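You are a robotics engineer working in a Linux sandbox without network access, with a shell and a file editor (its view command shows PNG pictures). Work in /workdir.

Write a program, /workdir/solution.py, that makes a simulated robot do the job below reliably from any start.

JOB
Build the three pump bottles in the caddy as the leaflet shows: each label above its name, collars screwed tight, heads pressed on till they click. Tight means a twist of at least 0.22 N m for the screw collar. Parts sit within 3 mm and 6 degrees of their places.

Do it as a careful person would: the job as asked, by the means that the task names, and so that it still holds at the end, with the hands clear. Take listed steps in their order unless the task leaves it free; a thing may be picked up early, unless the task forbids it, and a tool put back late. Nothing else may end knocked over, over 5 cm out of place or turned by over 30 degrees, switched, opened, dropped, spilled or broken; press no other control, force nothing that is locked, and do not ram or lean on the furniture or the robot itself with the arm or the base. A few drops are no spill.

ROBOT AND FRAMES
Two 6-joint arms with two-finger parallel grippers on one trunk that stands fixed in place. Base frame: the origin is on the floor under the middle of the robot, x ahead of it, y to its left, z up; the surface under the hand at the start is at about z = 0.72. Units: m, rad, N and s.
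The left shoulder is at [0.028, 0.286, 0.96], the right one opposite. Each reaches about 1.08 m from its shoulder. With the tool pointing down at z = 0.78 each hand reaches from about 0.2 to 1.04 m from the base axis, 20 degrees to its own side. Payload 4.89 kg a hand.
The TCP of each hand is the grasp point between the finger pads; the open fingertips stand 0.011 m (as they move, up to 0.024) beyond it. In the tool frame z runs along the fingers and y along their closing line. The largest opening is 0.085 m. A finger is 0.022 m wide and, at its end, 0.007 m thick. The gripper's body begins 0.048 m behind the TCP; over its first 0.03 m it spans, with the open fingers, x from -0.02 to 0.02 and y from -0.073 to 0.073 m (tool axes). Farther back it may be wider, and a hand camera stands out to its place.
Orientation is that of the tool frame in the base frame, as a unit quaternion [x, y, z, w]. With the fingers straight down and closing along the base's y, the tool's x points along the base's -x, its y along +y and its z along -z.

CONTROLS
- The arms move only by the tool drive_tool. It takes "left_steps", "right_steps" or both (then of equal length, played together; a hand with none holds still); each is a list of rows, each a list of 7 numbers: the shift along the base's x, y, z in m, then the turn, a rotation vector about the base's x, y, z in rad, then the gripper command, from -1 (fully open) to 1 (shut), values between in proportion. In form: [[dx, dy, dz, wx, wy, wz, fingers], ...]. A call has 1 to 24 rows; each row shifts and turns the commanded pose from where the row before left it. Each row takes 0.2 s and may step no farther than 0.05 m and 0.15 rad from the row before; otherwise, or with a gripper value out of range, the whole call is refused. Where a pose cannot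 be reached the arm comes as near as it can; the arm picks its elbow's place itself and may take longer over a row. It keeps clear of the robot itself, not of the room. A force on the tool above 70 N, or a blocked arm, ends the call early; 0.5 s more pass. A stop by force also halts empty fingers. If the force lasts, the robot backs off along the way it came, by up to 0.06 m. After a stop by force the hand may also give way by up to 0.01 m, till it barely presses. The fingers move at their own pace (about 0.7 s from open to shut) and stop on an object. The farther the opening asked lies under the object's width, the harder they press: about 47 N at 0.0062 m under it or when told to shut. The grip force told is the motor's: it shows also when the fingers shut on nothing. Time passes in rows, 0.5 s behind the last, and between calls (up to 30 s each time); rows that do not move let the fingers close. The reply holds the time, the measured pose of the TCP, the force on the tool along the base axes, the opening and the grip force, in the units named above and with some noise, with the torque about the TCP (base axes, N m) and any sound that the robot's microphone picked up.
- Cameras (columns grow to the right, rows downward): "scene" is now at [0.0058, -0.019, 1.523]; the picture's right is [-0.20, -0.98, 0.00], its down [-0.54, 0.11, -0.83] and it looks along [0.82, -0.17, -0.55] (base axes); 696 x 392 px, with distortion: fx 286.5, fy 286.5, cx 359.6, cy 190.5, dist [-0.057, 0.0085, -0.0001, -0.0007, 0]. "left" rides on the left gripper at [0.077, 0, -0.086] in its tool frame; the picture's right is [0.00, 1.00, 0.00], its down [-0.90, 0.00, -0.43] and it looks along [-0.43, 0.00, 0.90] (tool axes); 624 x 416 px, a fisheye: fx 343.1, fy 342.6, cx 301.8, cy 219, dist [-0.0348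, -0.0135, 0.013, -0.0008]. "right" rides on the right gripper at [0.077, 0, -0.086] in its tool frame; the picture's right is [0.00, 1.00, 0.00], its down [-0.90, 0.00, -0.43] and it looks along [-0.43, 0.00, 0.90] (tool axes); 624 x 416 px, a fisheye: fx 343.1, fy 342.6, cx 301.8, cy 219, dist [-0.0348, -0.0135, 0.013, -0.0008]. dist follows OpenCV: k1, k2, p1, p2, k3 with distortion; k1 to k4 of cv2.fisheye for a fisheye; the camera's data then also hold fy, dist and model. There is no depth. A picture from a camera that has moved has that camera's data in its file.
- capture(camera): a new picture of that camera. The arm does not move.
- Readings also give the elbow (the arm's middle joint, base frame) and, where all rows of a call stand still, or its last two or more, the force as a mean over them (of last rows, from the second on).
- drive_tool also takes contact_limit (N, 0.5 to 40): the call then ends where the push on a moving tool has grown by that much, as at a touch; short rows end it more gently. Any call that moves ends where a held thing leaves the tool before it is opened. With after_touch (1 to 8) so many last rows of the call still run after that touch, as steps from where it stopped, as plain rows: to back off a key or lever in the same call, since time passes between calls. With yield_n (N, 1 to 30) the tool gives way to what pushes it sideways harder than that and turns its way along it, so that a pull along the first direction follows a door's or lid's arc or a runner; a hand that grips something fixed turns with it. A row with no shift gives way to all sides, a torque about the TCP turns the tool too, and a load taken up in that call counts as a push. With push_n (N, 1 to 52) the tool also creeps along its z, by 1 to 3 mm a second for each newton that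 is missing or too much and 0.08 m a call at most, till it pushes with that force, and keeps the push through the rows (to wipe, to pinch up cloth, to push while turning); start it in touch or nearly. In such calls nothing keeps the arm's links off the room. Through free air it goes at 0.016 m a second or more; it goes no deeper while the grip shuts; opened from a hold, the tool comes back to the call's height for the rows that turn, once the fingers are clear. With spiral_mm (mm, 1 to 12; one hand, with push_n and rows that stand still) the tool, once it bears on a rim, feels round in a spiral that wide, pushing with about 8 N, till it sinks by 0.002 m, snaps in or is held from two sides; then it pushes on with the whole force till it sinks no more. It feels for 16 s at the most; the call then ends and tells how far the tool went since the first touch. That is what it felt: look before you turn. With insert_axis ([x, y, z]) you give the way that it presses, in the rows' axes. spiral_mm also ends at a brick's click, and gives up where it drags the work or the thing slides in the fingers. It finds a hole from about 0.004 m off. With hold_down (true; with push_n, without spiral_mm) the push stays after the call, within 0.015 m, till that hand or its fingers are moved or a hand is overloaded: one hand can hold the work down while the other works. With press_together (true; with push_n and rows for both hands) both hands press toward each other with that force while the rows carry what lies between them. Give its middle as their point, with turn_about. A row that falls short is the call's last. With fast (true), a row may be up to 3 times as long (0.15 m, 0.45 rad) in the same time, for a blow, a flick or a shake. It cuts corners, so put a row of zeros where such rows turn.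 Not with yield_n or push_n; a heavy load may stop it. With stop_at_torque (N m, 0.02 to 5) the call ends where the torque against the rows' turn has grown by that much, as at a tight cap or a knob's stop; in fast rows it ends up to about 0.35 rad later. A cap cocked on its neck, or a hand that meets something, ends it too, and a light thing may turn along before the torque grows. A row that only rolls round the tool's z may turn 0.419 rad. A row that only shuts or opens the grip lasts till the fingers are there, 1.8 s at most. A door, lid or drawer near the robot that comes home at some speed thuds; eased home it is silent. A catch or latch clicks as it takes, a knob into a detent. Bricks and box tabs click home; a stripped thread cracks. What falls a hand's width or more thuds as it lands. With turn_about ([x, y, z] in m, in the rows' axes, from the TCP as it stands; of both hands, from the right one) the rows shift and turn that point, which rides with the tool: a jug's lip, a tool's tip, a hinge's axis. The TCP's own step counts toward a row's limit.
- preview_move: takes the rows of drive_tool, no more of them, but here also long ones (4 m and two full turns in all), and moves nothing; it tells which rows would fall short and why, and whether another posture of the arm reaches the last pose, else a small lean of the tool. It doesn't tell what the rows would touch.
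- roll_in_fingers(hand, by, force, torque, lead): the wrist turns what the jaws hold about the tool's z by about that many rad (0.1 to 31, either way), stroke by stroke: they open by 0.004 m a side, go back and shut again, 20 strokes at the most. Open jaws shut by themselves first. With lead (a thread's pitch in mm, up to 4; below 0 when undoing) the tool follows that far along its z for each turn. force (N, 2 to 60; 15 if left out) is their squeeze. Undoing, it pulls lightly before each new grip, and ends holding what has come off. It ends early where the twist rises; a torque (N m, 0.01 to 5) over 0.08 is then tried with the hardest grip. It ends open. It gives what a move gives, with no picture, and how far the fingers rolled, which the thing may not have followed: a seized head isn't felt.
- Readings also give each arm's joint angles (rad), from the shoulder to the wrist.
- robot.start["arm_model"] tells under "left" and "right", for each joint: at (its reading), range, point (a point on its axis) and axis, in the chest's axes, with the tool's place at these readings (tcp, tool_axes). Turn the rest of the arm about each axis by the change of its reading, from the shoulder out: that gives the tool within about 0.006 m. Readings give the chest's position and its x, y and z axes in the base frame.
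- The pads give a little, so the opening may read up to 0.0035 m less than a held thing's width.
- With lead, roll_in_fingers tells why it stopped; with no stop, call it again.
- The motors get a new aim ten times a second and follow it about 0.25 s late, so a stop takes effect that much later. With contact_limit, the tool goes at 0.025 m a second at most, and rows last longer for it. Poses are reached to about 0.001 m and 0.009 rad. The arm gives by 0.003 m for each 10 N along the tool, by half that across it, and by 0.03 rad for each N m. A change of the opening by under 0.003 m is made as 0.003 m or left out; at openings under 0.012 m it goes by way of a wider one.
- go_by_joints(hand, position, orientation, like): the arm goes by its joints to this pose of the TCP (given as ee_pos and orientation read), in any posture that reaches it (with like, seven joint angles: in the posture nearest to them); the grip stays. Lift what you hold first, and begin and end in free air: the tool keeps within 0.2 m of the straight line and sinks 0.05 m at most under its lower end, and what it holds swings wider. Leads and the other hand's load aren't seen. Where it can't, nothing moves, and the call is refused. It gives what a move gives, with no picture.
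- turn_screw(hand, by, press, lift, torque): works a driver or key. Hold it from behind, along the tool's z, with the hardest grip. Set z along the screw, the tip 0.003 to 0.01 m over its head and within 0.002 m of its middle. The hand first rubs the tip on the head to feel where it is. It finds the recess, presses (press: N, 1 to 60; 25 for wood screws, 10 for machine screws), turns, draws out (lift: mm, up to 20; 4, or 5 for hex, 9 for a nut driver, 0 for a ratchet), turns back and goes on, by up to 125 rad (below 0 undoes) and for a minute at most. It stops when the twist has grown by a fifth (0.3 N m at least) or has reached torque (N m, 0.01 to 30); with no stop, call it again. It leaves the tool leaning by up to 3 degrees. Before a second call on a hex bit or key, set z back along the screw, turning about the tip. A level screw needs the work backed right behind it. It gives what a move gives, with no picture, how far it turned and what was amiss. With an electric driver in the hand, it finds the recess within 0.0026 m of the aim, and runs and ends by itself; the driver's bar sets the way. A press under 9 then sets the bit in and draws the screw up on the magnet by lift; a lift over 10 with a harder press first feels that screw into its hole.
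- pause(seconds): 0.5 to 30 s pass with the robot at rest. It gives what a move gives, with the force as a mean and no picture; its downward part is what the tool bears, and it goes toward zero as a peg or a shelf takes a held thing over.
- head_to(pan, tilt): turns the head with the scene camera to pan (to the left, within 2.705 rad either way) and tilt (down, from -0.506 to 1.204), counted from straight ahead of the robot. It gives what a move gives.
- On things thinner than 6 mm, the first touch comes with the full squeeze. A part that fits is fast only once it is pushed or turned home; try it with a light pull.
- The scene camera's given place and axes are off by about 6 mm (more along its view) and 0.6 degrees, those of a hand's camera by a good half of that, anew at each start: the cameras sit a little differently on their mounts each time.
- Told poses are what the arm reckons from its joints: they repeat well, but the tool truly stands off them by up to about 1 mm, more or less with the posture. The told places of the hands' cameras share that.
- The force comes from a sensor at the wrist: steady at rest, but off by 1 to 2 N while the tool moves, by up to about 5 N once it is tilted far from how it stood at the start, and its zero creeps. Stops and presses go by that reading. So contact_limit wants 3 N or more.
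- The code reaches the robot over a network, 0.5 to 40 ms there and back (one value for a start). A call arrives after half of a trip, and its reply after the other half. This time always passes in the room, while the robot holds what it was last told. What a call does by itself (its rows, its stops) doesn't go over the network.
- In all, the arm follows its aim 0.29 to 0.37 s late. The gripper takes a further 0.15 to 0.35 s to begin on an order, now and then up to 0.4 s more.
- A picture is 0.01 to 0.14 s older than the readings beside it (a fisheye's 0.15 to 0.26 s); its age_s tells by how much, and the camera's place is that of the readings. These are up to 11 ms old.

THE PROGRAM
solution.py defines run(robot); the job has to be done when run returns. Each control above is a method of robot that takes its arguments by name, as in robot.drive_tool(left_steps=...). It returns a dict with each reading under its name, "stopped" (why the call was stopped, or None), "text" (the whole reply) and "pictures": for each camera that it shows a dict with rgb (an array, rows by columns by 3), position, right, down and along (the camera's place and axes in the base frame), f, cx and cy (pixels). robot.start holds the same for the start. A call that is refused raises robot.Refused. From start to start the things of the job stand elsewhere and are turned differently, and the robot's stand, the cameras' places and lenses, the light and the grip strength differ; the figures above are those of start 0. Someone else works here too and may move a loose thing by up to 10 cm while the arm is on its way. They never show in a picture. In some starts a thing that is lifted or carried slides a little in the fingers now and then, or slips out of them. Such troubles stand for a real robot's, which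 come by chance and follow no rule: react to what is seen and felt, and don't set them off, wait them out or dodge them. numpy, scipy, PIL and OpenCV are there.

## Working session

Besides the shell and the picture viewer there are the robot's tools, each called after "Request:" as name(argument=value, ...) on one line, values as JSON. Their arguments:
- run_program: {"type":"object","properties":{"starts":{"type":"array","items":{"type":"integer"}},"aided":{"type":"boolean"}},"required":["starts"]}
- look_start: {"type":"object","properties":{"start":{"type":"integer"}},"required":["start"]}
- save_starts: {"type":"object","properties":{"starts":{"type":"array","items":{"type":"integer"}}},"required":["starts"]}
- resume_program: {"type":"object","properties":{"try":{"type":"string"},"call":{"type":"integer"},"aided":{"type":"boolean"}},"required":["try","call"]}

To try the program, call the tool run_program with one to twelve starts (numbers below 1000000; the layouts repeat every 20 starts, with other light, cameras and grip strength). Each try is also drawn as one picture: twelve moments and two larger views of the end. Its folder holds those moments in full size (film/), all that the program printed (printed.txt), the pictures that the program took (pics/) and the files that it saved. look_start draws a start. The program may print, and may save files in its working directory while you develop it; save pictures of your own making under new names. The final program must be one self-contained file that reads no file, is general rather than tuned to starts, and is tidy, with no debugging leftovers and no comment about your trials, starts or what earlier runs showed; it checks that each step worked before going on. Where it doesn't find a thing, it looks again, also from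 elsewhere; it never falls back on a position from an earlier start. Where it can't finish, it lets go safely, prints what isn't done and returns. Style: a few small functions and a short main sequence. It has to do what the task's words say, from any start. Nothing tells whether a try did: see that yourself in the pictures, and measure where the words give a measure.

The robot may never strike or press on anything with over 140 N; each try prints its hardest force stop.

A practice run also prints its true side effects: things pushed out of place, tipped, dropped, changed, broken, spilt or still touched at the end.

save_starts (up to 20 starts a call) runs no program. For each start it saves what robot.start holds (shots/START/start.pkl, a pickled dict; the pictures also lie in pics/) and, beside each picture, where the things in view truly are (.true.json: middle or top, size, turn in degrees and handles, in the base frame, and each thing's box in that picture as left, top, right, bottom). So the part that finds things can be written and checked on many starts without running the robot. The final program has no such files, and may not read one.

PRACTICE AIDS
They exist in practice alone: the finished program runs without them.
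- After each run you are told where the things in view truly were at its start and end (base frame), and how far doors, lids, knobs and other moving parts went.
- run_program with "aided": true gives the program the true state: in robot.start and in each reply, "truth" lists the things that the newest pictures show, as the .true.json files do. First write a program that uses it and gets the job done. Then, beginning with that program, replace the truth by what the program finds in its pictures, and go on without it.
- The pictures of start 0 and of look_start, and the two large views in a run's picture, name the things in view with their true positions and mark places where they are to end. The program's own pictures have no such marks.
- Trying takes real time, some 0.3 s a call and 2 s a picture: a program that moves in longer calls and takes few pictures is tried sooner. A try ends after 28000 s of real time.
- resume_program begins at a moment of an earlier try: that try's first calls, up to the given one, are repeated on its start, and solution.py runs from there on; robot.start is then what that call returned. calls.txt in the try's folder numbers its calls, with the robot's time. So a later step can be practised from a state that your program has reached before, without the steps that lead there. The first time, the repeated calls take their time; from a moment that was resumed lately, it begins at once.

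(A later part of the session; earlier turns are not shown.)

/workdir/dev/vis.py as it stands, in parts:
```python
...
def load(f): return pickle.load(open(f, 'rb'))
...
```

```bash
cd /workdir; cat dev/aided.py
```

```text
import numpy as np, cv2, pickle
from scipy.spatial.transform import Rotation as Rot
DOWN = np.array([[-1., 0, 0], [0, 1, 0], [0, 0, -1]])
def Rz(a): return Rot.from_rotvec([0, 0, a]).as_matrix()
def Ry(a): return Rot.from_rotvec([0, a, 0]).as_matrix()
def yaw_of(R): return np.arctan2(-R[0, 1], R[1, 1])
def G(w): return float(np.clip(1 - 2 * w / 0.085, -1, 1))
LOG = []; T = {}
class Lost(Exception): pass
class Hand:
    def __init__(s, robot, name): s.r, s.h, s.o, s.g = robot, name, robot.start, -1.
    p = property(lambda s: np.array(s.o[s.h + '_ee_pos']))
    R = property(lambda s: Rot.from_quat(s.o[s.h + '_orientation']).as_matrix())
    w = property(lambda s: s.o[s.h + '_opening'])
    def extra(s): return [l[:150] for l in s.o['text'].split('\n') if not l.startswith(('time', 'left_', 'right_', 'chest', 'head pan', 'left joints', 'right joints'))]
    def show(s, tag):
        o, h = s.o, s.h
        print(f"{tag} t={o['time']} p={o[h+'_ee_pos']} yaw={yaw_of(s.R):.3f} F={o[h+'_ft_force']} Mz={o[h+'_moment'][2]} w={s.w}", [e[:60] for e in s.extra()])
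    def drive(s, rows, **kw):
        s.o = s.r.drive_tool(**{s.h + '_steps': [[*map(float, r), s.g] for r in rows]}, **kw)
        e = [x for x in s.extra() if 'as much as was asked' not in x]
        if e: print('  !!', s.o['time'], s.p, s.w, e)
    def shift(s, d, w=(0, 0, 0), step=0.04, **kw):
        d, w = np.array(d, float), np.array(w, float)
        n = max(1, int(np.ceil(max(np.linalg.norm(d) / step, np.linalg.norm(w) / 0.14))))
        rows = [[*(d / n), *(w / n)]] * n
        while rows:
            s.drive(rows[:24], **kw); rows = rows[24:]
            if s.o['stopped']:
                if 'contact_limit' not in kw: raise Lost(s.o['stopped'])
                break
    def go(s, p, R, fine=False, w=None):
        if w is not None: s.g = G(w)
        if abs(yaw_of(R) - yaw_of(s.R)) > 2.5: s.go((s.p + p) / 2, Rz((yaw_of(R) + yaw_of(s.R)) / 2) @ DOWN)
        for i in range(2):
            s.shift(p - s.p, Rot.from_matrix(R @ s.R.T).as_rotvec())
            e = np.linalg.norm(s.p - p)
            if e < (0.0007 if fine else 0.003): break
        if e > 0.006: raise Lost('short')
    def grip(s, w): s.g = G(w); s.drive([[0] * 6])
    def snap(s, tag, cam=None):
        cam = cam or s.h
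        if cam != 'scene': s.o = s.r.pause(seconds=0.5)
        o = s.r.capture(camera=cam); p = dict(o['pictures'][cam])
        p['png'] = cv2.imencode('.png', p.pop('rgb'))[1]
        LOG.append(dict(tag=tag, hand=s.h, pic=p, last={k: v for k, v in s.o.items() if k not in ('pictures', 'truth')}, truth=o.get('truth')))
        return [t for t in o['truth'] if 'size' in t]
    def view(s, tgt, dist, yaw, tilt):
        R = Rz(yaw) @ Ry(-tilt) @ DOWN
        s.go(np.array(tgt) - R @ np.array([-0.43, 0, 0.903]) * dist - R @ np.array([0.077, 0, -0.086]), R)
    def up(s, z): s.shift([0, 0, z - s.p[2]])
    def park(s): s.up(max(s.p[2], 0.97)); s.go(np.array([0.5, 0.42 if s.h == 'left' else -0.45, 1.02]), DOWN, w=0.085)

def near(ts, name, p):
    c = [t for t in ts if t['name'] == name]
    if not c: raise Lost('not seen ' + name)
    t = min(c, key=lambda t: np.linalg.norm(np.array(t['centre'])[:2] - p[:2]))
    yaw = np.radians(t['yaw'] + 90); q = np.array(t['centre'])
    if name == 'pump head': q = q + Rz(yaw) @ [0.012, 0, 0]
    return q, yaw, t
SPEC = {'refill bottle': (0.086, 0.064, 0.95), 'dip tube pump': (0.131, 0.036, 1.025), 'screw collar': (0.025, 0.048, 0.95), 'pump head': (0.026, 0.038, 0.95)}
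def slack(hand, p, R):
    side = 1 if hand == 'left' else -1
    W = np.array(p) - 0.242 * R[:, 2] - [0.06, 0.42 * side, 0.96]
    a = np.arctan2(W[1], W[0]) + side * np.arcsin(0.134 / np.hypot(W[0], W[1]))
    n = np.array([-np.sin(a), np.cos(a), 0]); u = np.cross(R[:, 2], n); u /= np.linalg.norm(u)
    return 0.817 - np.linalg.norm(W - (W @ n) * n - 0.1 * u)
def pick(h, name, p, tag, cad, k):
    gz, w, carry = SPEC[name]
    for h.tilt in (0, 0.25, 0.45, 0.65):
        if slack(h.h, [cad[0] + 0.045, cad[1] + 0.074 * k, carry], Ry(-h.tilt) @ DOWN) > 0.02: break
    print(tag, 'tilt', h.tilt); h.dz = 0.008 * h.tilt * (name != 'refill bottle'); gz += h.dz
    for attempt in range(3):
        h.up(max(h.p[2], 0.96))
        h.go(np.array([p[0] + 0.03, p[1], max(0.94, p[2] + 0.14)]), DOWN, w=0.085)
        q, yaw, t = near(h.snap(tag + 'look'), name, p)
        if np.linalg.norm(q - p) > 0.003: print('  !! MOVED before look', name, p, q, t['yaw'], t['tilt']); h.snap('moved', 'scene')
        p = q
        if name in ('screw collar', 'dip tube pump'): yaw = 0
        if name == 'screw collar' and abs(p[1] - cad[1]) < 0.175: yaw = -1.57
        z = t['foot_top_z'][0] + gz; R = Rz(yaw) @ Ry(-h.tilt) @ DOWN
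        h.go(np.array([p[0], p[1], max(0.93, z + 0.06)]), R, w=w); h.go(np.array([p[0], p[1], z + 0.06]), R, fine=True)
        q, _, t = near(h.snap(tag + 'hover'), name, p)
        if np.linalg.norm(q - p) > 0.003: print('  !! MOVED before hover', name, p, q, t['yaw'], t['tilt']); p = q; h.snap('moved', 'scene'); continue
        h.shift([0, 0, z - h.p[2]], step=0.005, contact_limit=6)
        if h.o['stopped']: h.show('  !! touched')
        q, _, t = near(h.snap(tag + 'at'), name, p)
        if np.linalg.norm(q - p) > 0.003: print('  !! MOVED before grip', name, p, q, t['yaw'], t['tilt']); p = q; h.snap('moved', 'scene'); continue
        h.grip(0); h.show(tag + ' grip'); q, _, t = near(h.snap(tag + 'grip'), name, p)
        h.ref = h.R.T @ (q - h.p); h.dyaw = yaw_of(h.R) - np.radians(t['yaw'] + 90)
        h.shift([0, 0, carry - h.p[2]], step=0.025)
        return
    raise Lost('no pick')
def inhand(h, name, tag):
    ts = h.snap(tag); q, yaw, t = near(ts, name, h.p + h.R @ h.ref) if name != 'dip tube pump' else near([x for x in ts if x['centre'][2] > 0.83 or x['name'] != name], name, h.p)
    d = h.R.T @ (q - h.p) - h.ref
    if np.linalg.norm(d) > 0.002 or t['tilt'] > 1: print('  !! SLID', tag, (d * 1000).round(1), t['yaw'], t['tilt'], h.w)
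    return ts
def pocket(ts, k, cad):
    q, yaw, t = near(ts, 'shower caddy', cad)
    if np.linalg.norm(q - cad) > 0.003: print('  !! CADDY MOVED', cad, q, t['yaw'])
    cad[:] = q
    return q + Rz(yaw) @ [0, 0.074 * k, 0], yaw
def do(h, other, name, p, k, cad):
    tag = name.split()[-1] + str(k) + '_'
    pick(h, name, p, tag, cad, k)
    inhand(h, name, tag + 'lift')
    z = h.p[2]
    h.go(np.array([cad[0] + 0.045, cad[1] + 0.074 * k, z]), Ry(-h.tilt) @ DOWN)
    ts = inhand(h, name, tag + 'target'); s, yaw = pocket(ts, k, cad); R = Rz(yaw) @ Ry(-h.tilt) @ DOWN
    if name in ('screw collar', 'pump head'): s = near([t for t in ts], 'dip tube pump', s)[0]
    zz = {'refill bottle': 0.862, 'dip tube pump': 0.99, 'screw collar': 0.918, 'pump head': 0.919}[name] + h.dz
    h.go(np.array([s[0], s[1], z]), R); h.go(np.array([s[0], s[1], zz]), R, fine=True)
    inhand(h, name, tag + 'over')
    end = {'refill bottle': 0.818, 'dip tube pump': 0.874, 'screw collar': 0.866, 'pump head': 0.908}[name] + h.dz
    for i in range(3):
        h.shift([0, 0, end - 0.012 - h.p[2]], step=0.004, contact_limit=6); h.show(tag + ' down')
        if h.p[2] < end + 0.002: break
    if name == 'pump head':
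        h.drive([[0] * 6] * 12, push_n=20, insert_axis=[0, 0, -1]) if h.tilt == 0 else h.shift([0, 0, -0.011], step=0.001); h.show('push')
    h.grip(SPEC[name][1]); h.snap(tag + 'open'); h.shift([0, 0, 0.04]); h.go(np.array([s[0], s[1], 0.94]), R)
    g = h
    if name in ('screw collar', 'pump head') and slack(h.h, [s[0] + 0.03, s[1], 0.96], DOWN) < 0.015:
        h.park(); g = other; g.o = h.o
    R = Rz(yaw) @ DOWN
    if name == 'screw collar':
        g.go(np.array([s[0] + 0.03, s[1], 0.96]), R, w=0.085); s = near(g.snap(tag + 'loose'), name, s)[0]; print('   loose', s)
        g.go(np.array([s[0], s[1], 0.92]), R, w=0.048, fine=True); g.shift([0, 0, 0.866 - g.p[2]], step=0.005, contact_limit=6)
        g.o = g.r.roll_in_fingers(hand=g.h, by=22, force=15, torque=0.3, lead=3); g.show('roll'); g.g = G(g.w); g.snap(tag + 'rolled'); g.shift([0, 0, 0.06])
    if name == 'pump head':
        g.go(np.array([s[0] + 0.03, s[1], 0.96]), R, w=0.085); s = near(g.snap(tag + 'part'), name, s)[0]; print('   part', s)
        g.go(np.array([s[0], s[1], 0.935]), R, w=0, fine=True); g.grip(0); g.shift([0, 0, -0.025], step=0.003, contact_limit=5); g.show('touch')
        g.drive([[0] * 6] * 15, push_n=48); g.show('press'); g.shift([0, 0, 0.04])
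    if slack(g.h, [s[0] + 0.03, s[1], 0.96], DOWN) < 0.01: R = Rz(yaw) @ Ry(-h.tilt) @ DOWN
    g.go(np.array([s[0] + 0.03, s[1], 0.96]), R, w=0.085)
    print('   ->', list(near(g.snap(tag + 'done'), name, s)[2].values()))
    if g is not h: g.park(); h.o = g.o

def run(robot):
    L, Rt = Hand(robot, 'left'), Hand(robot, 'right')
    try:
        for q in ([0.1, 0, 0], [0.6, 0, 0]):
            o = robot.preview_move(left_steps=[q + [0, 0, 0, -1]]); print({k: v for k, v in o.items() if k not in ('truth', 'pictures')})
        Rt.park(); L.go(np.array([0.62, 0.08, 1.08]), DOWN)
        ts = L.snap('survey'); cad = near(ts, 'shower caddy', np.zeros(3))[0]
        home = {}
        for h, names in ((Rt, ('dip tube pump', 'pump head')), (L, ('refill bottle', 'screw collar'))):
            (L if h is Rt else Rt).park()
            h.go(np.array([cad[0], cad[1] + (0.24 if h is L else -0.24), 1.05]), DOWN); ts = h.snap('side')
            for n in names: home[n] = sorted([near([t], n, cad)[0] for t in ts if t['name'] == n], key=lambda q: abs(q[1] - cad[1]))
            sd = 1 if h is L else -1; top = [cad[0], cad[1] + 0.03 * sd, 0.765]
            for yaw in (1.5 * sd, -1.5 * sd, 0): h.view(top, 0.29, yaw, 0); h.snap('cal')
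            h.view(top, 0.22, 0, 0.55); h.snap('cal'); h.view(top, 0.29, 0, 0)
        for h, name, ks in ((L, 'refill bottle', (1, -1, 0)), (Rt, 'dip tube pump', (1, 0, -1)), (L, 'screw collar', (-1, 0, 1)), (Rt, 'pump head', (1, 0, -1))):
            for p, k in zip(home[name], ks):
                try: do(h, L if h is Rt else Rt, name, p, k, cad)
                except Lost as e:
                    h.show('  !! LOST ' + str(e)[:200]); h.snap('lost')
                    if h.w > 0.008 and h.g == 1: return
                    h.up(1.02); h.grip(0.085)
                    print('  !! ', [t for t in h.snap('lost2') if t['name'] == name]); print('  !! ', [t for t in h.snap('lost3', 'scene') if t['name'] == name])
                    return
            h.park()
    finally:
        pickle.dump(LOG, open('log.pkl', 'wb'))
```

```bash
cd /workdir; cat dev/vis.py dev/cal1.py dev/mont.py
```

```text
import numpy as np, cv2, pickle
from scipy.spatial.transform import Rotation as Rot
from scipy.optimize import least_squares
from scipy.ndimage import map_coordinates

def load(f): return pickle.load(open(f, 'rb'))
def cam_pose(p, mount):
    A = np.array([p['right'], p['down'], p['along']]).T
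    u, _, vt = np.linalg.svd(A); A = u @ vt
    return np.array(p['position']) + A @ mount[:3], A @ Rot.from_rotvec(mount[3:6]).as_matrix()
def project(p, P, mount=np.zeros(6)):
    c, A = cam_pose(p, mount)
    q = (np.asarray(P) - c) @ A
    r = np.hypot(q[..., 0], q[..., 1]) + 1e-12
    th = np.arctan2(r, q[..., 2]); k = p['dist']
    d = th * (1 + k[0] * th**2 + k[1] * th**4 + k[2] * th**6 + k[3] * th**8)
    return np.stack([p['cx'] + p['f'] * d * q[..., 0] / r, p['cy'] + p['fy'] * d * q[..., 1] / r], -1)
def sample(img, uv):
    m = uv.reshape(-1, uv.shape[-2], 2).astype(np.float32)
    return cv2.remap(img, m[..., 0], m[..., 1], cv2.INTER_CUBIC, borderMode=cv2.BORDER_REPLICATE)
def edges(p, P, T, mount, reach):
    img = p['rgb'].astype(np.float32)
    uv = project(p, P, mount); t = project(p, P + 1e-4 * T, mount) - uv
    t /= np.linalg.norm(t, axis=1, keepdims=True); n = np.stack([-t[:, 1], t[:, 0]], 1)
    s = np.arange(-reach - 1, reach + 1.01, 0.25)
    prof = sum(sample(img, uv[:, None] + s[None, :, None] * n[:, None] + k * t[:, None]) for k in (-1, 0, 1)) / 3
    g = np.linalg.norm(prof[:, 4:] - prof[:, :-4], axis=2); s = s[2:-2]
    i = np.clip(np.argmax(g, 1), 1, len(s) - 2); k = np.arange(len(i))
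    a, b, c = g[k, i - 1], g[k, i], g[k, i + 1]
    off = s[i] + 0.25 * np.clip(0.5 * (a - c) / np.minimum(a - 2 * b + c, -1e-6), -1, 1)
    ok = (b > 12) & (uv[:, 0] > 3) & (uv[:, 0] < 620) & (uv[:, 1] > 3) & (uv[:, 1] < 412)
    return uv + off[:, None] * n, n, ok
def rect(cx, cy, a, b, z, n, m):
    P, T = [], []
    for sgn in (-1, 1):
        for u in np.linspace(-a, a, n + 2)[1:-1]: P.append([cx + u, cy + sgn * b, z]); T.append([1, 0, 0])
        for u in np.linspace(-b, b, m + 2)[1:-1]: P.append([cx + sgn * a, cy + u, z]); T.append([0, 1, 0])
    return np.array(P), np.array(T, float)
def Rz(a): return Rot.from_rotvec([0, 0, a]).as_matrix()
def caddy(x):
    cx, cy, z, yaw, A, B, a, b, pitch = x
    parts = [rect(0, 0, A, B, 0, 8, 24)] + [rect(0, k * pitch, a, b, 0, 7, 7) for k in (-1, 0, 1)]
    P = np.concatenate([q[0] for q in parts]); T = np.concatenate([q[1] for q in parts])
    return P @ Rz(yaw).T + [cx, cy, z], T @ Rz(yaw).T
def plane_view(p, origin, ex, ey, w, h, res, mount):
    u = (np.arange(int(w / res)) - w / res / 2) * res; v = (np.arange(int(h / res)) - h / res / 2) * res
    P = np.array(origin) + u[None, :, None] * np.array(ex) + v[:, None, None] * np.array(ey)
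    m = project(p, P, mount).astype(np.float32)
    return cv2.remap(p['rgb'], m[..., 0], m[..., 1], cv2.INTER_CUBIC)
from vis import *
np.set_printoptions(precision=5, suppress=True, linewidth=150)
D = '../runs/005_start6/'
out = {}
for names in (['cad0', 'cad1', 'cad2', 'cad3', 'cad4', 'cad5'], ['cad0', 'cad1', 'cad3'], ['lcad6', 'lcad7', 'lcad8']):
    ps = [load(D + n + '.pkl')['pic'] for n in names]
    x = np.r_[0.64, 0.02, 0.765, 0, 0.042, 0.116, 0.026, 0.026, 0.074, np.zeros(6)]
    for reach in (8, 6, 4, 3, 2, 2):
        P, T = caddy(x[:9]); E = [edges(p, P, T, x[9:], reach) for p in ps]
        def res(x):
            P, _ = caddy(x[:9])
            return np.concatenate([(((project(p, P, x[9:]) - e) * n).sum(1))[ok] for p, (e, n, ok) in zip(ps, E)] + [(x[4:6] - [0.042, 0.116]) * 1e5 * [0, 1]])
        r = least_squares(res, x, loss='cauchy', f_scale=reach / 5, x_scale=1e-3); x = r.x
    print(names, '\n', x, np.median(np.abs(r.fun)), np.std(r.fun))
    print(' sd', np.sqrt(np.diag(np.linalg.inv(r.jac.T @ r.jac))) * 0.3)
    for p, (e, n, ok) in zip(ps, E): print('   ', np.median(np.abs(((project(p, caddy(x[:9])[0], x[9:]) - e) * n).sum(1))))
    out.setdefault(names[0][0], x[9:])
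pickle.dump(out, open('mount6.pkl', 'wb'))
import sys, cv2, numpy as np
# usage: mont.py out scale cols rot files...
out, sc, cols, rot = sys.argv[1], float(sys.argv[2]), int(sys.argv[3]), int(sys.argv[4])
ims = []
for f in sys.argv[5:]:
    im = cv2.imread(f)
    if rot: im = im[::-1, ::-1]
    im = cv2.resize(im, None, fx=sc, fy=sc, interpolation=cv2.INTER_CUBIC)
    cv2.putText(im, f.split('/')[-1], (5, 15), 0, 0.5, (0, 255, 255), 1)
    ims.append(im)
H = max(i.shape[0] for i in ims); W = max(i.shape[1] for i in ims)
M = np.zeros((H * ((len(ims) + cols - 1) // cols), W * cols, 3), np.uint8)
for k, i in enumerate(ims): M[k // cols * H:k // cols * H + i.shape[0], k % cols * W:k % cols * W + i.shape[1]] = i
cv2.imwrite(out, M)
```

```bash
cd /workdir/runs; for d in 011_* 012_*; do echo "== $d"; grep -E '!!' $d/printed.txt | cut -c1-210 | head -14; done; head -3 012_start1/printed.txt | cut -c1-900
```

```text
== 011_start0
  !! 725.4 [0.7411 0.0441 0.9175] 0.0 ['heard: snap']
  !! 774.4 [ 0.7404 -0.0301  0.9174] 0.0 ['heard: snap']
  !! 809.6 [ 0.7396 -0.1035  0.9009] 0.024 ['heard: snap']
== 011_start3
  !! SLID bottle1_over [0.1 0.6 3.2] -90.0 0 0.05
  !! 129.6 [ 0.7367 -0.1667  0.9498] 0.05 ['left hand out of reach, approached as far as the arm can: row 9 (row 9: joint 3 at its end (1 is at the shoulder); short by 0.037 m and 0.017 rad)']
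  !! 130.5 [ 0.7353 -0.1683  0.9489] 0.05 ['left hand out of reach, approached as far as the arm can: row 1 (row 1: joint 3 at its end (1 is at the shoulder); short by 0.035 m and 0.017 rad)']
  !! 131.4 [ 0.7346 -0.171   0.9488] 0.05 ['left hand out of reach, approached as far as the arm can: row 1 (row 1: joint 3 at its end (1 is at the shoulder); short by 0.033 m and 0.017 rad)']
  !! 132.2 [ 0.7339 -0.1728  0.9486] 0.05 ['left hand out of reach, approached as far as the arm can: row 1 (row 1: joint 3 at its end (1 is at the shoulder); short by 0.031 m and 0.017 rad)']
  !! LOST short t=132.2 p=[0.7339, -0.1728, 0.9486] yaw=-0.016 F=[1.2, 0.3, 0.0] Mz=0.01 w=0.05 ['left hand out of reach, approached as far as the arm can: ro']
  !! 134.2 [ 0.7323 -0.1718  0.959 ] 0.05 ['left hand out of reach, approached as far as the arm can: row 1 (row 1: joint 3 at its end (1 is at the shoulder); short by 0.023 m and 0.0 rad)']
  !! 135.5 [ 0.7323 -0.1719  0.9589] 0.0853 ['heard: thud']
  !!  [{'name': 'refill bottle', 'centre': [0.69, -0.056, 0.788], 'size': [0.05, 0.05, 0.113], 'yaw': -90.0, 'tilt': 0, 'foot_top_z': [0.732, 0.845]}, {'name': 'refill bottle', 'centre': [0.777, 0.191, 0.785], 
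  !!  [{'name': 'refill bottle', 'centre': [0.69, -0.056, 0.788], 'size': [0.05, 0.05, 0.113], 'yaw': -90.0, 'tilt': 0, 'foot_top_z': [0.732, 0.845]}, {'name': 'refill bottle', 'centre': [0.777, 0.191, 0.785], 
== 012_start1
  !! 702.8 [0.7398 0.0938 0.9163] 0.0 ['heard: snap']
  !! 756.6 [0.7411 0.0212 0.917 ] 0.0 ['heard: snap']
  !! 789.7 [ 0.7418 -0.053   0.9002] 0.024 ['heard: snap']
== 012_start10
  !! SLID bottle-1_lift [-0.1  0.   4.9] -87.0 0 0.05
  !! SLID bottle-1_target [-0.9  0.2  4.5] -90.0 0 0.05
  !! SLID bottle-1_over [-0.5 -0.8  4.6] -91.0 1 0.05
  !! MOVED before grip screw collar [0.653 0.153 0.738] [0.649 0.215 0.738] -87.0 0
  !! MOVED before look screw collar [0.649 0.215 0.738] [0.646 0.276 0.738] -87.0 0
  !! MOVED before look screw collar [0.646 0.276 0.738] [0.731 0.193 0.738] -86.0 0
  !! 733.8 [0.6881 0.0493 0.917 ] 0.0 ['heard: snap']
  !! 783.4 [ 0.6883 -0.0263  0.9169] 0.0 ['heard: snap']
  !! 832.4 [ 0.6865 -0.0993  0.9169] 0.0 ['heard: snap']
== 012_start12
  !! 715.9 [0.7436 0.1435 0.9171] 0.0 ['heard: snap']
  !! 772.4 [0.7398 0.0704 0.9172] 0.0 ['heard: snap']
  !! 823.7 [ 0.7401 -0.0032  0.917 ] 0.0 ['heard: snap']
== 012_start15
  !! SLID bottle-1_target [-1.3 -0.   2.9] -90.0 0 0.0502
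  !! SLID bottle-1_over [-0.5 -0.3  2.8] -90.0 0 0.0502
  !! SLID bottle0_lift [-0.2 -0.1 20.6] -89.0 0 0.0502
  !! SLID bottle0_target [-0.4 -0.3 20.8] -90.0 1 0.0502
  !! SLID bottle0_over [-0.8 -0.7 20.9] -90.0 1 0.0502
  !! 727.4 [0.7397 0.0934 0.9175] 0.0 ['heard: snap']
  !! 767.4 [0.7392 0.0209 0.9007] 0.0241 ['heard: snap']
  !! 830.4 [ 0.7404 -0.0546  0.9178] 0.0 ['heard: snap']
== 012_start16
  !! SLID bottle-1_lift [ 0.1 -1.1  2.7] -90.0 0 0.0499
  !! SLID bottle-1_target [ 0.5 -0.3  2.8] -90.0 0 0.0499
  !! SLID bottle-1_over [-0.1 -0.2  2.6] -90.0 0 0.0499
  !! touched t=306.7 p=[0.6857, 0.1197, 0.7524] yaw=-1.576 F=[-1.6, 0.0, 1.7] Mz=0.03 w=0.0484 ['stopped in row 12 (left hand): the force on the tool changed']
  !! SLID collar-1_lift [-0.4  0.5 -0.8] -115.0 25 0.0376
  !! SLID collar-1_target [-0.4  0.3  0.1] -24.0 25 0.0376
  !! SLID collar-1_over [-0.3  0.6 -0.3] -25.0 25 0.0376
  !! 708.7 [0.7406 0.0445 0.901 ] 0.024 ['heard: snap']
  !! 774.7 [ 0.7395 -0.0289  0.9173] 0.0 ['heard: snap']
  !! 824.3 [ 0.7413 -0.1033  0.9172] 0.0 ['heard: snap']
== 012_start19
  !! 721.6 [0.7414 0.0945 0.9171] 0.0 ['heard: snap']
  !! 759.0 [0.7398 0.0204 0.9008] 0.024 ['heard: snap']
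== 012_start2
  !! SLID bottle0_over [ 0.2 -0.2  3.2] -89.0 1 0.0499
  !! 711.8 [ 0.6893 -0.0551  0.9174] 0.0 ['heard: snap']
  !! MOVED before hover pump head [ 0.67  -0.376  0.739] [ 0.67  -0.438  0.739] -90.0 0
  !! 770.4 [ 0.6901 -0.1287  0.9173] 0.0 ['heard: snap']
  !! MOVED before look pump head [ 0.67  -0.438  0.739] [ 0.69397077 -0.30483708  0.739     ] -94.0 0
  !! 816.8 [ 0.6915 -0.2023  0.9172] 0.0 ['heard: snap']
== 012_start3
  !! SLID pump0_target [-0.  -0.8 -0.5] -89.0 2 0.014
  !! MOVED before grip screw collar [0.67  0.138 0.738] [0.682 0.199 0.738] -101.0 0
  !! MOVED before look screw collar [0.682 0.199 0.738] [0.748 0.099 0.738] -105.0 0
  !! 748.9 [ 0.6916 -0.0559  0.9173] 0.0 ['heard: snap']
  !! 797.8 [ 0.6892 -0.1299  0.9173] 0.0 ['heard: snap']
  !! 835.7 [ 0.69   -0.2038  0.9058] 0.0381 ['heard: thud']
== 012_start4
  !! SLID collar-1_over [ 0.2 -0.4 -2. ] -85.0 1 0.0343
  !! 714.2 [ 0.7429 -0.0564  0.9166] 0.0 ['heard: snap']
  !! 761.5 [ 0.739  -0.1304  0.9165] 0.0 ['heard: snap']
  !! 809.1 [ 0.7354 -0.2052  0.9165] 0.0 ['heard: snap']
== 012_start5
  !! SLID bottle0_lift [-0.3  0.2  5.5] -96.0 0 0.0499
  !! SLID bottle0_target [-0.   0.3  4.9] -90.0 0 0.0499
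  !! SLID bottle0_over [ 0.3 -0.1  5.6] -89.0 0 0.0499
  !! 666.2 [ 0.6199 -0.2642  0.9384] 0.0 ['stopped in row 8 (right hand): the held thing left the tool; the commanded pose is now the measured one']
  !! LOST stopped in row 8 (right hand): the held thing left the tool; the commanded pose is now the measured one t=666.2 p=[0.6199, -0.2642, 0.9384] yaw=-0.006 F=[-0.1, 0.5, -0.9] Mz=0.01 w=0.0 ['stopped in ro
  !!  [{'name': 'pump head', 'centre': [0.646, -0.267, 0.739], 'size': [0.024, 0.048, 0.019], 'yaw': -40.0, 'tilt': 0, 'foot_top_z': [0.729, 0.748]}, {'name': 'pump head', 'centre': [0.608, -0.326, 0.739], 'siz
  !!  [{'name': 'pump head', 'centre': [0.646, -0.267, 0.739], 'size': [0.024, 0.048, 0.019], 'yaw': -40.0, 'tilt': 0, 'foot_top_z': [0.729, 0.748]}, {'name': 'pump head', 'centre': [0.608, -0.326, 0.739], 'siz
== 012_start7
  !! 680.0 [0.6906 0.0944 0.9009] 0.0241 ['heard: snap']
  !! 746.1 [0.6912 0.021  0.9172] 0.0 ['heard: snap']
  !! 779.9 [ 0.691  -0.0537  0.9004] 0.0241 ['heard: snap']
== 012_start8
  !! 709.0 [ 0.7401 -0.0578  0.917 ] 0.0 ['heard: snap']
  !! 758.1 [ 0.7408 -0.1316  0.9172] 0.0 ['heard: snap']
  !! 805.7 [ 0.742  -0.206   0.9172] 0.0 ['heard: snap']
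{'stopped': None, 'text': 'every row is in reach', 'every row is in reach': ''}
{'stopped': None, 'text': 'left hand would fall short: row 1 (row 1: joint 3 at its end (1 is at the shoulder); short by 0.267 m and 0.0 rad; no clear posture reaches the last pose from here)', 'left hand would fall short': 'row 1 (row 1: joint 3 at its end (1 is at the shoulder); short by 0.267 m and 0.0 rad; no clear posture reaches the last pose from here)'}
bottle1_ tilt 0
```

```bash
cd /workdir; cat > dev/lg.py <<'EOF'
import pickle, cv2, numpy as np, glob, os, functools
@functools.lru_cache(20)
def log(run):
    L = pickle.load(open(f'/workdir/runs/{run}/log.pkl', 'rb'))
    return L
def pic(e):
    p = dict(e['pic']); p['rgb'] = cv2.imdecode(p['png'], 1); return p
def get(run, tag, n=0):
    return [e for e in log(run) if e['tag'] == tag][n]
RUNS = ['011_start0'] + [os.path.basename(d) for d in sorted(glob.glob('/workdir/runs/012_*'), key=lambda s: int(s.split('start')[1]))]
def mont(ims, out, cols=3, sc=1, names=None):
    ims = [cv2.resize(np.ascontiguousarray(i if i.ndim == 3 else np.dstack([i] * 3)), None, fx=sc, fy=sc, interpolation=cv2.INTER_CUBIC) for i in ims]
    H = max(i.shape[0] for i in ims); W = max(i.shape[1] for i in ims)
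    M = np.zeros((H * ((len(ims) + cols - 1) // cols), W * cols, 3), np.uint8)
    for k, i in enumerate(ims):
        i = np.clip(i, 0, 255).astype(np.uint8).copy()
        if names: cv2.putText(i, str(names[k]), (3, 12), 0, 0.42, (255, 255, 0), 1)
        M[k // cols * H:k // cols * H + i.shape[0], k % cols * W:k % cols * W + i.shape[1]] = i
    cv2.imwrite(out, M[..., ::-1])
if __name__ == '__main__':
    import sys
    run, sc, cols = sys.argv[1], float(sys.argv[2]), int(sys.argv[3])
    ims, names = [], []
    for t in sys.argv[4:]:
        r = run
        if '/' in t: r, t = t.split('/')
        t, n = (t.split(':') + ['0'])[:2]
        e = get(r, t, int(n)); im = pic(e)['rgb']
        ims.append(im[::-1, ::-1] if im.shape[1] == 624 else im); names.append(r[4:] + ' ' + t)
    mont(ims, '/workdir/pics/m.png', cols, sc, names)
EOF
python dev/lg.py 012_start3 1 3 survey side:0 side:1 cal:3 bottle1_look bottle1_hover bottle1_target bottle1_over bottle1_open; ls runs/012_start3 runs/012_start3/pics | head -20
```

```text
runs/012_start3:
calls.txt
film
film.png
log.pkl
pics
printed.txt
solution.py

runs/012_start3/pics:
000_left.json
000_left.png
000_right.json
000_right.png
000_scene.json
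000_scene.png
008_left.json
008_left.png
014_right.json
014_right.png
```

View /workdir/pics/m.png

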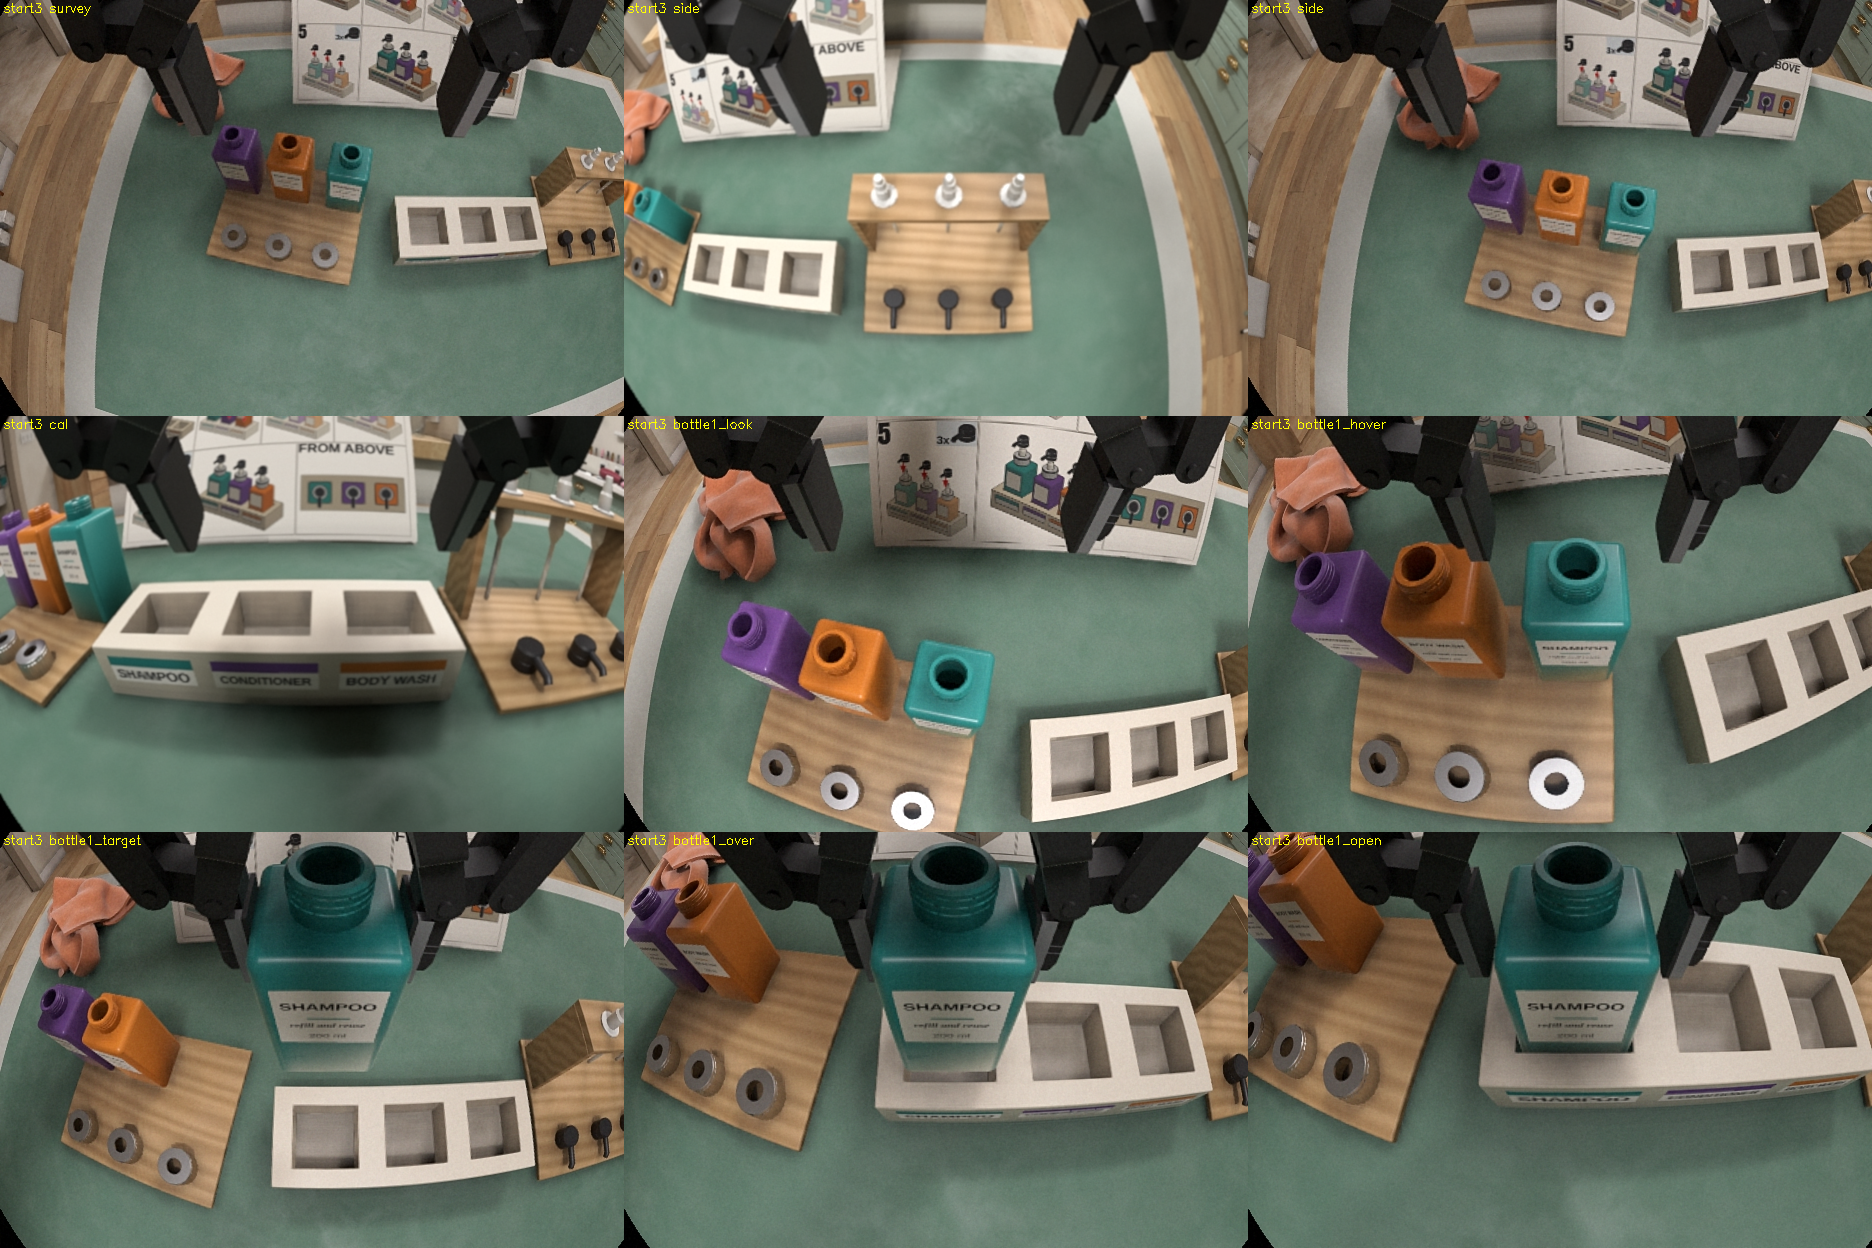

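```bash
cd /workdir; python dev/lg.py 012_start3 0.8 4 pump1_look pump1_hover pump1_grip pump1_target pump1_over pump1_open collar-1_look collar-1_hover collar-1_grip collar-1_target collar-1_over collar-1_loose collar-1_done head-1_hover head-1_grip head-1_target head-1_over head-1_open head0_part head0_done
```

```text
(no output)
```

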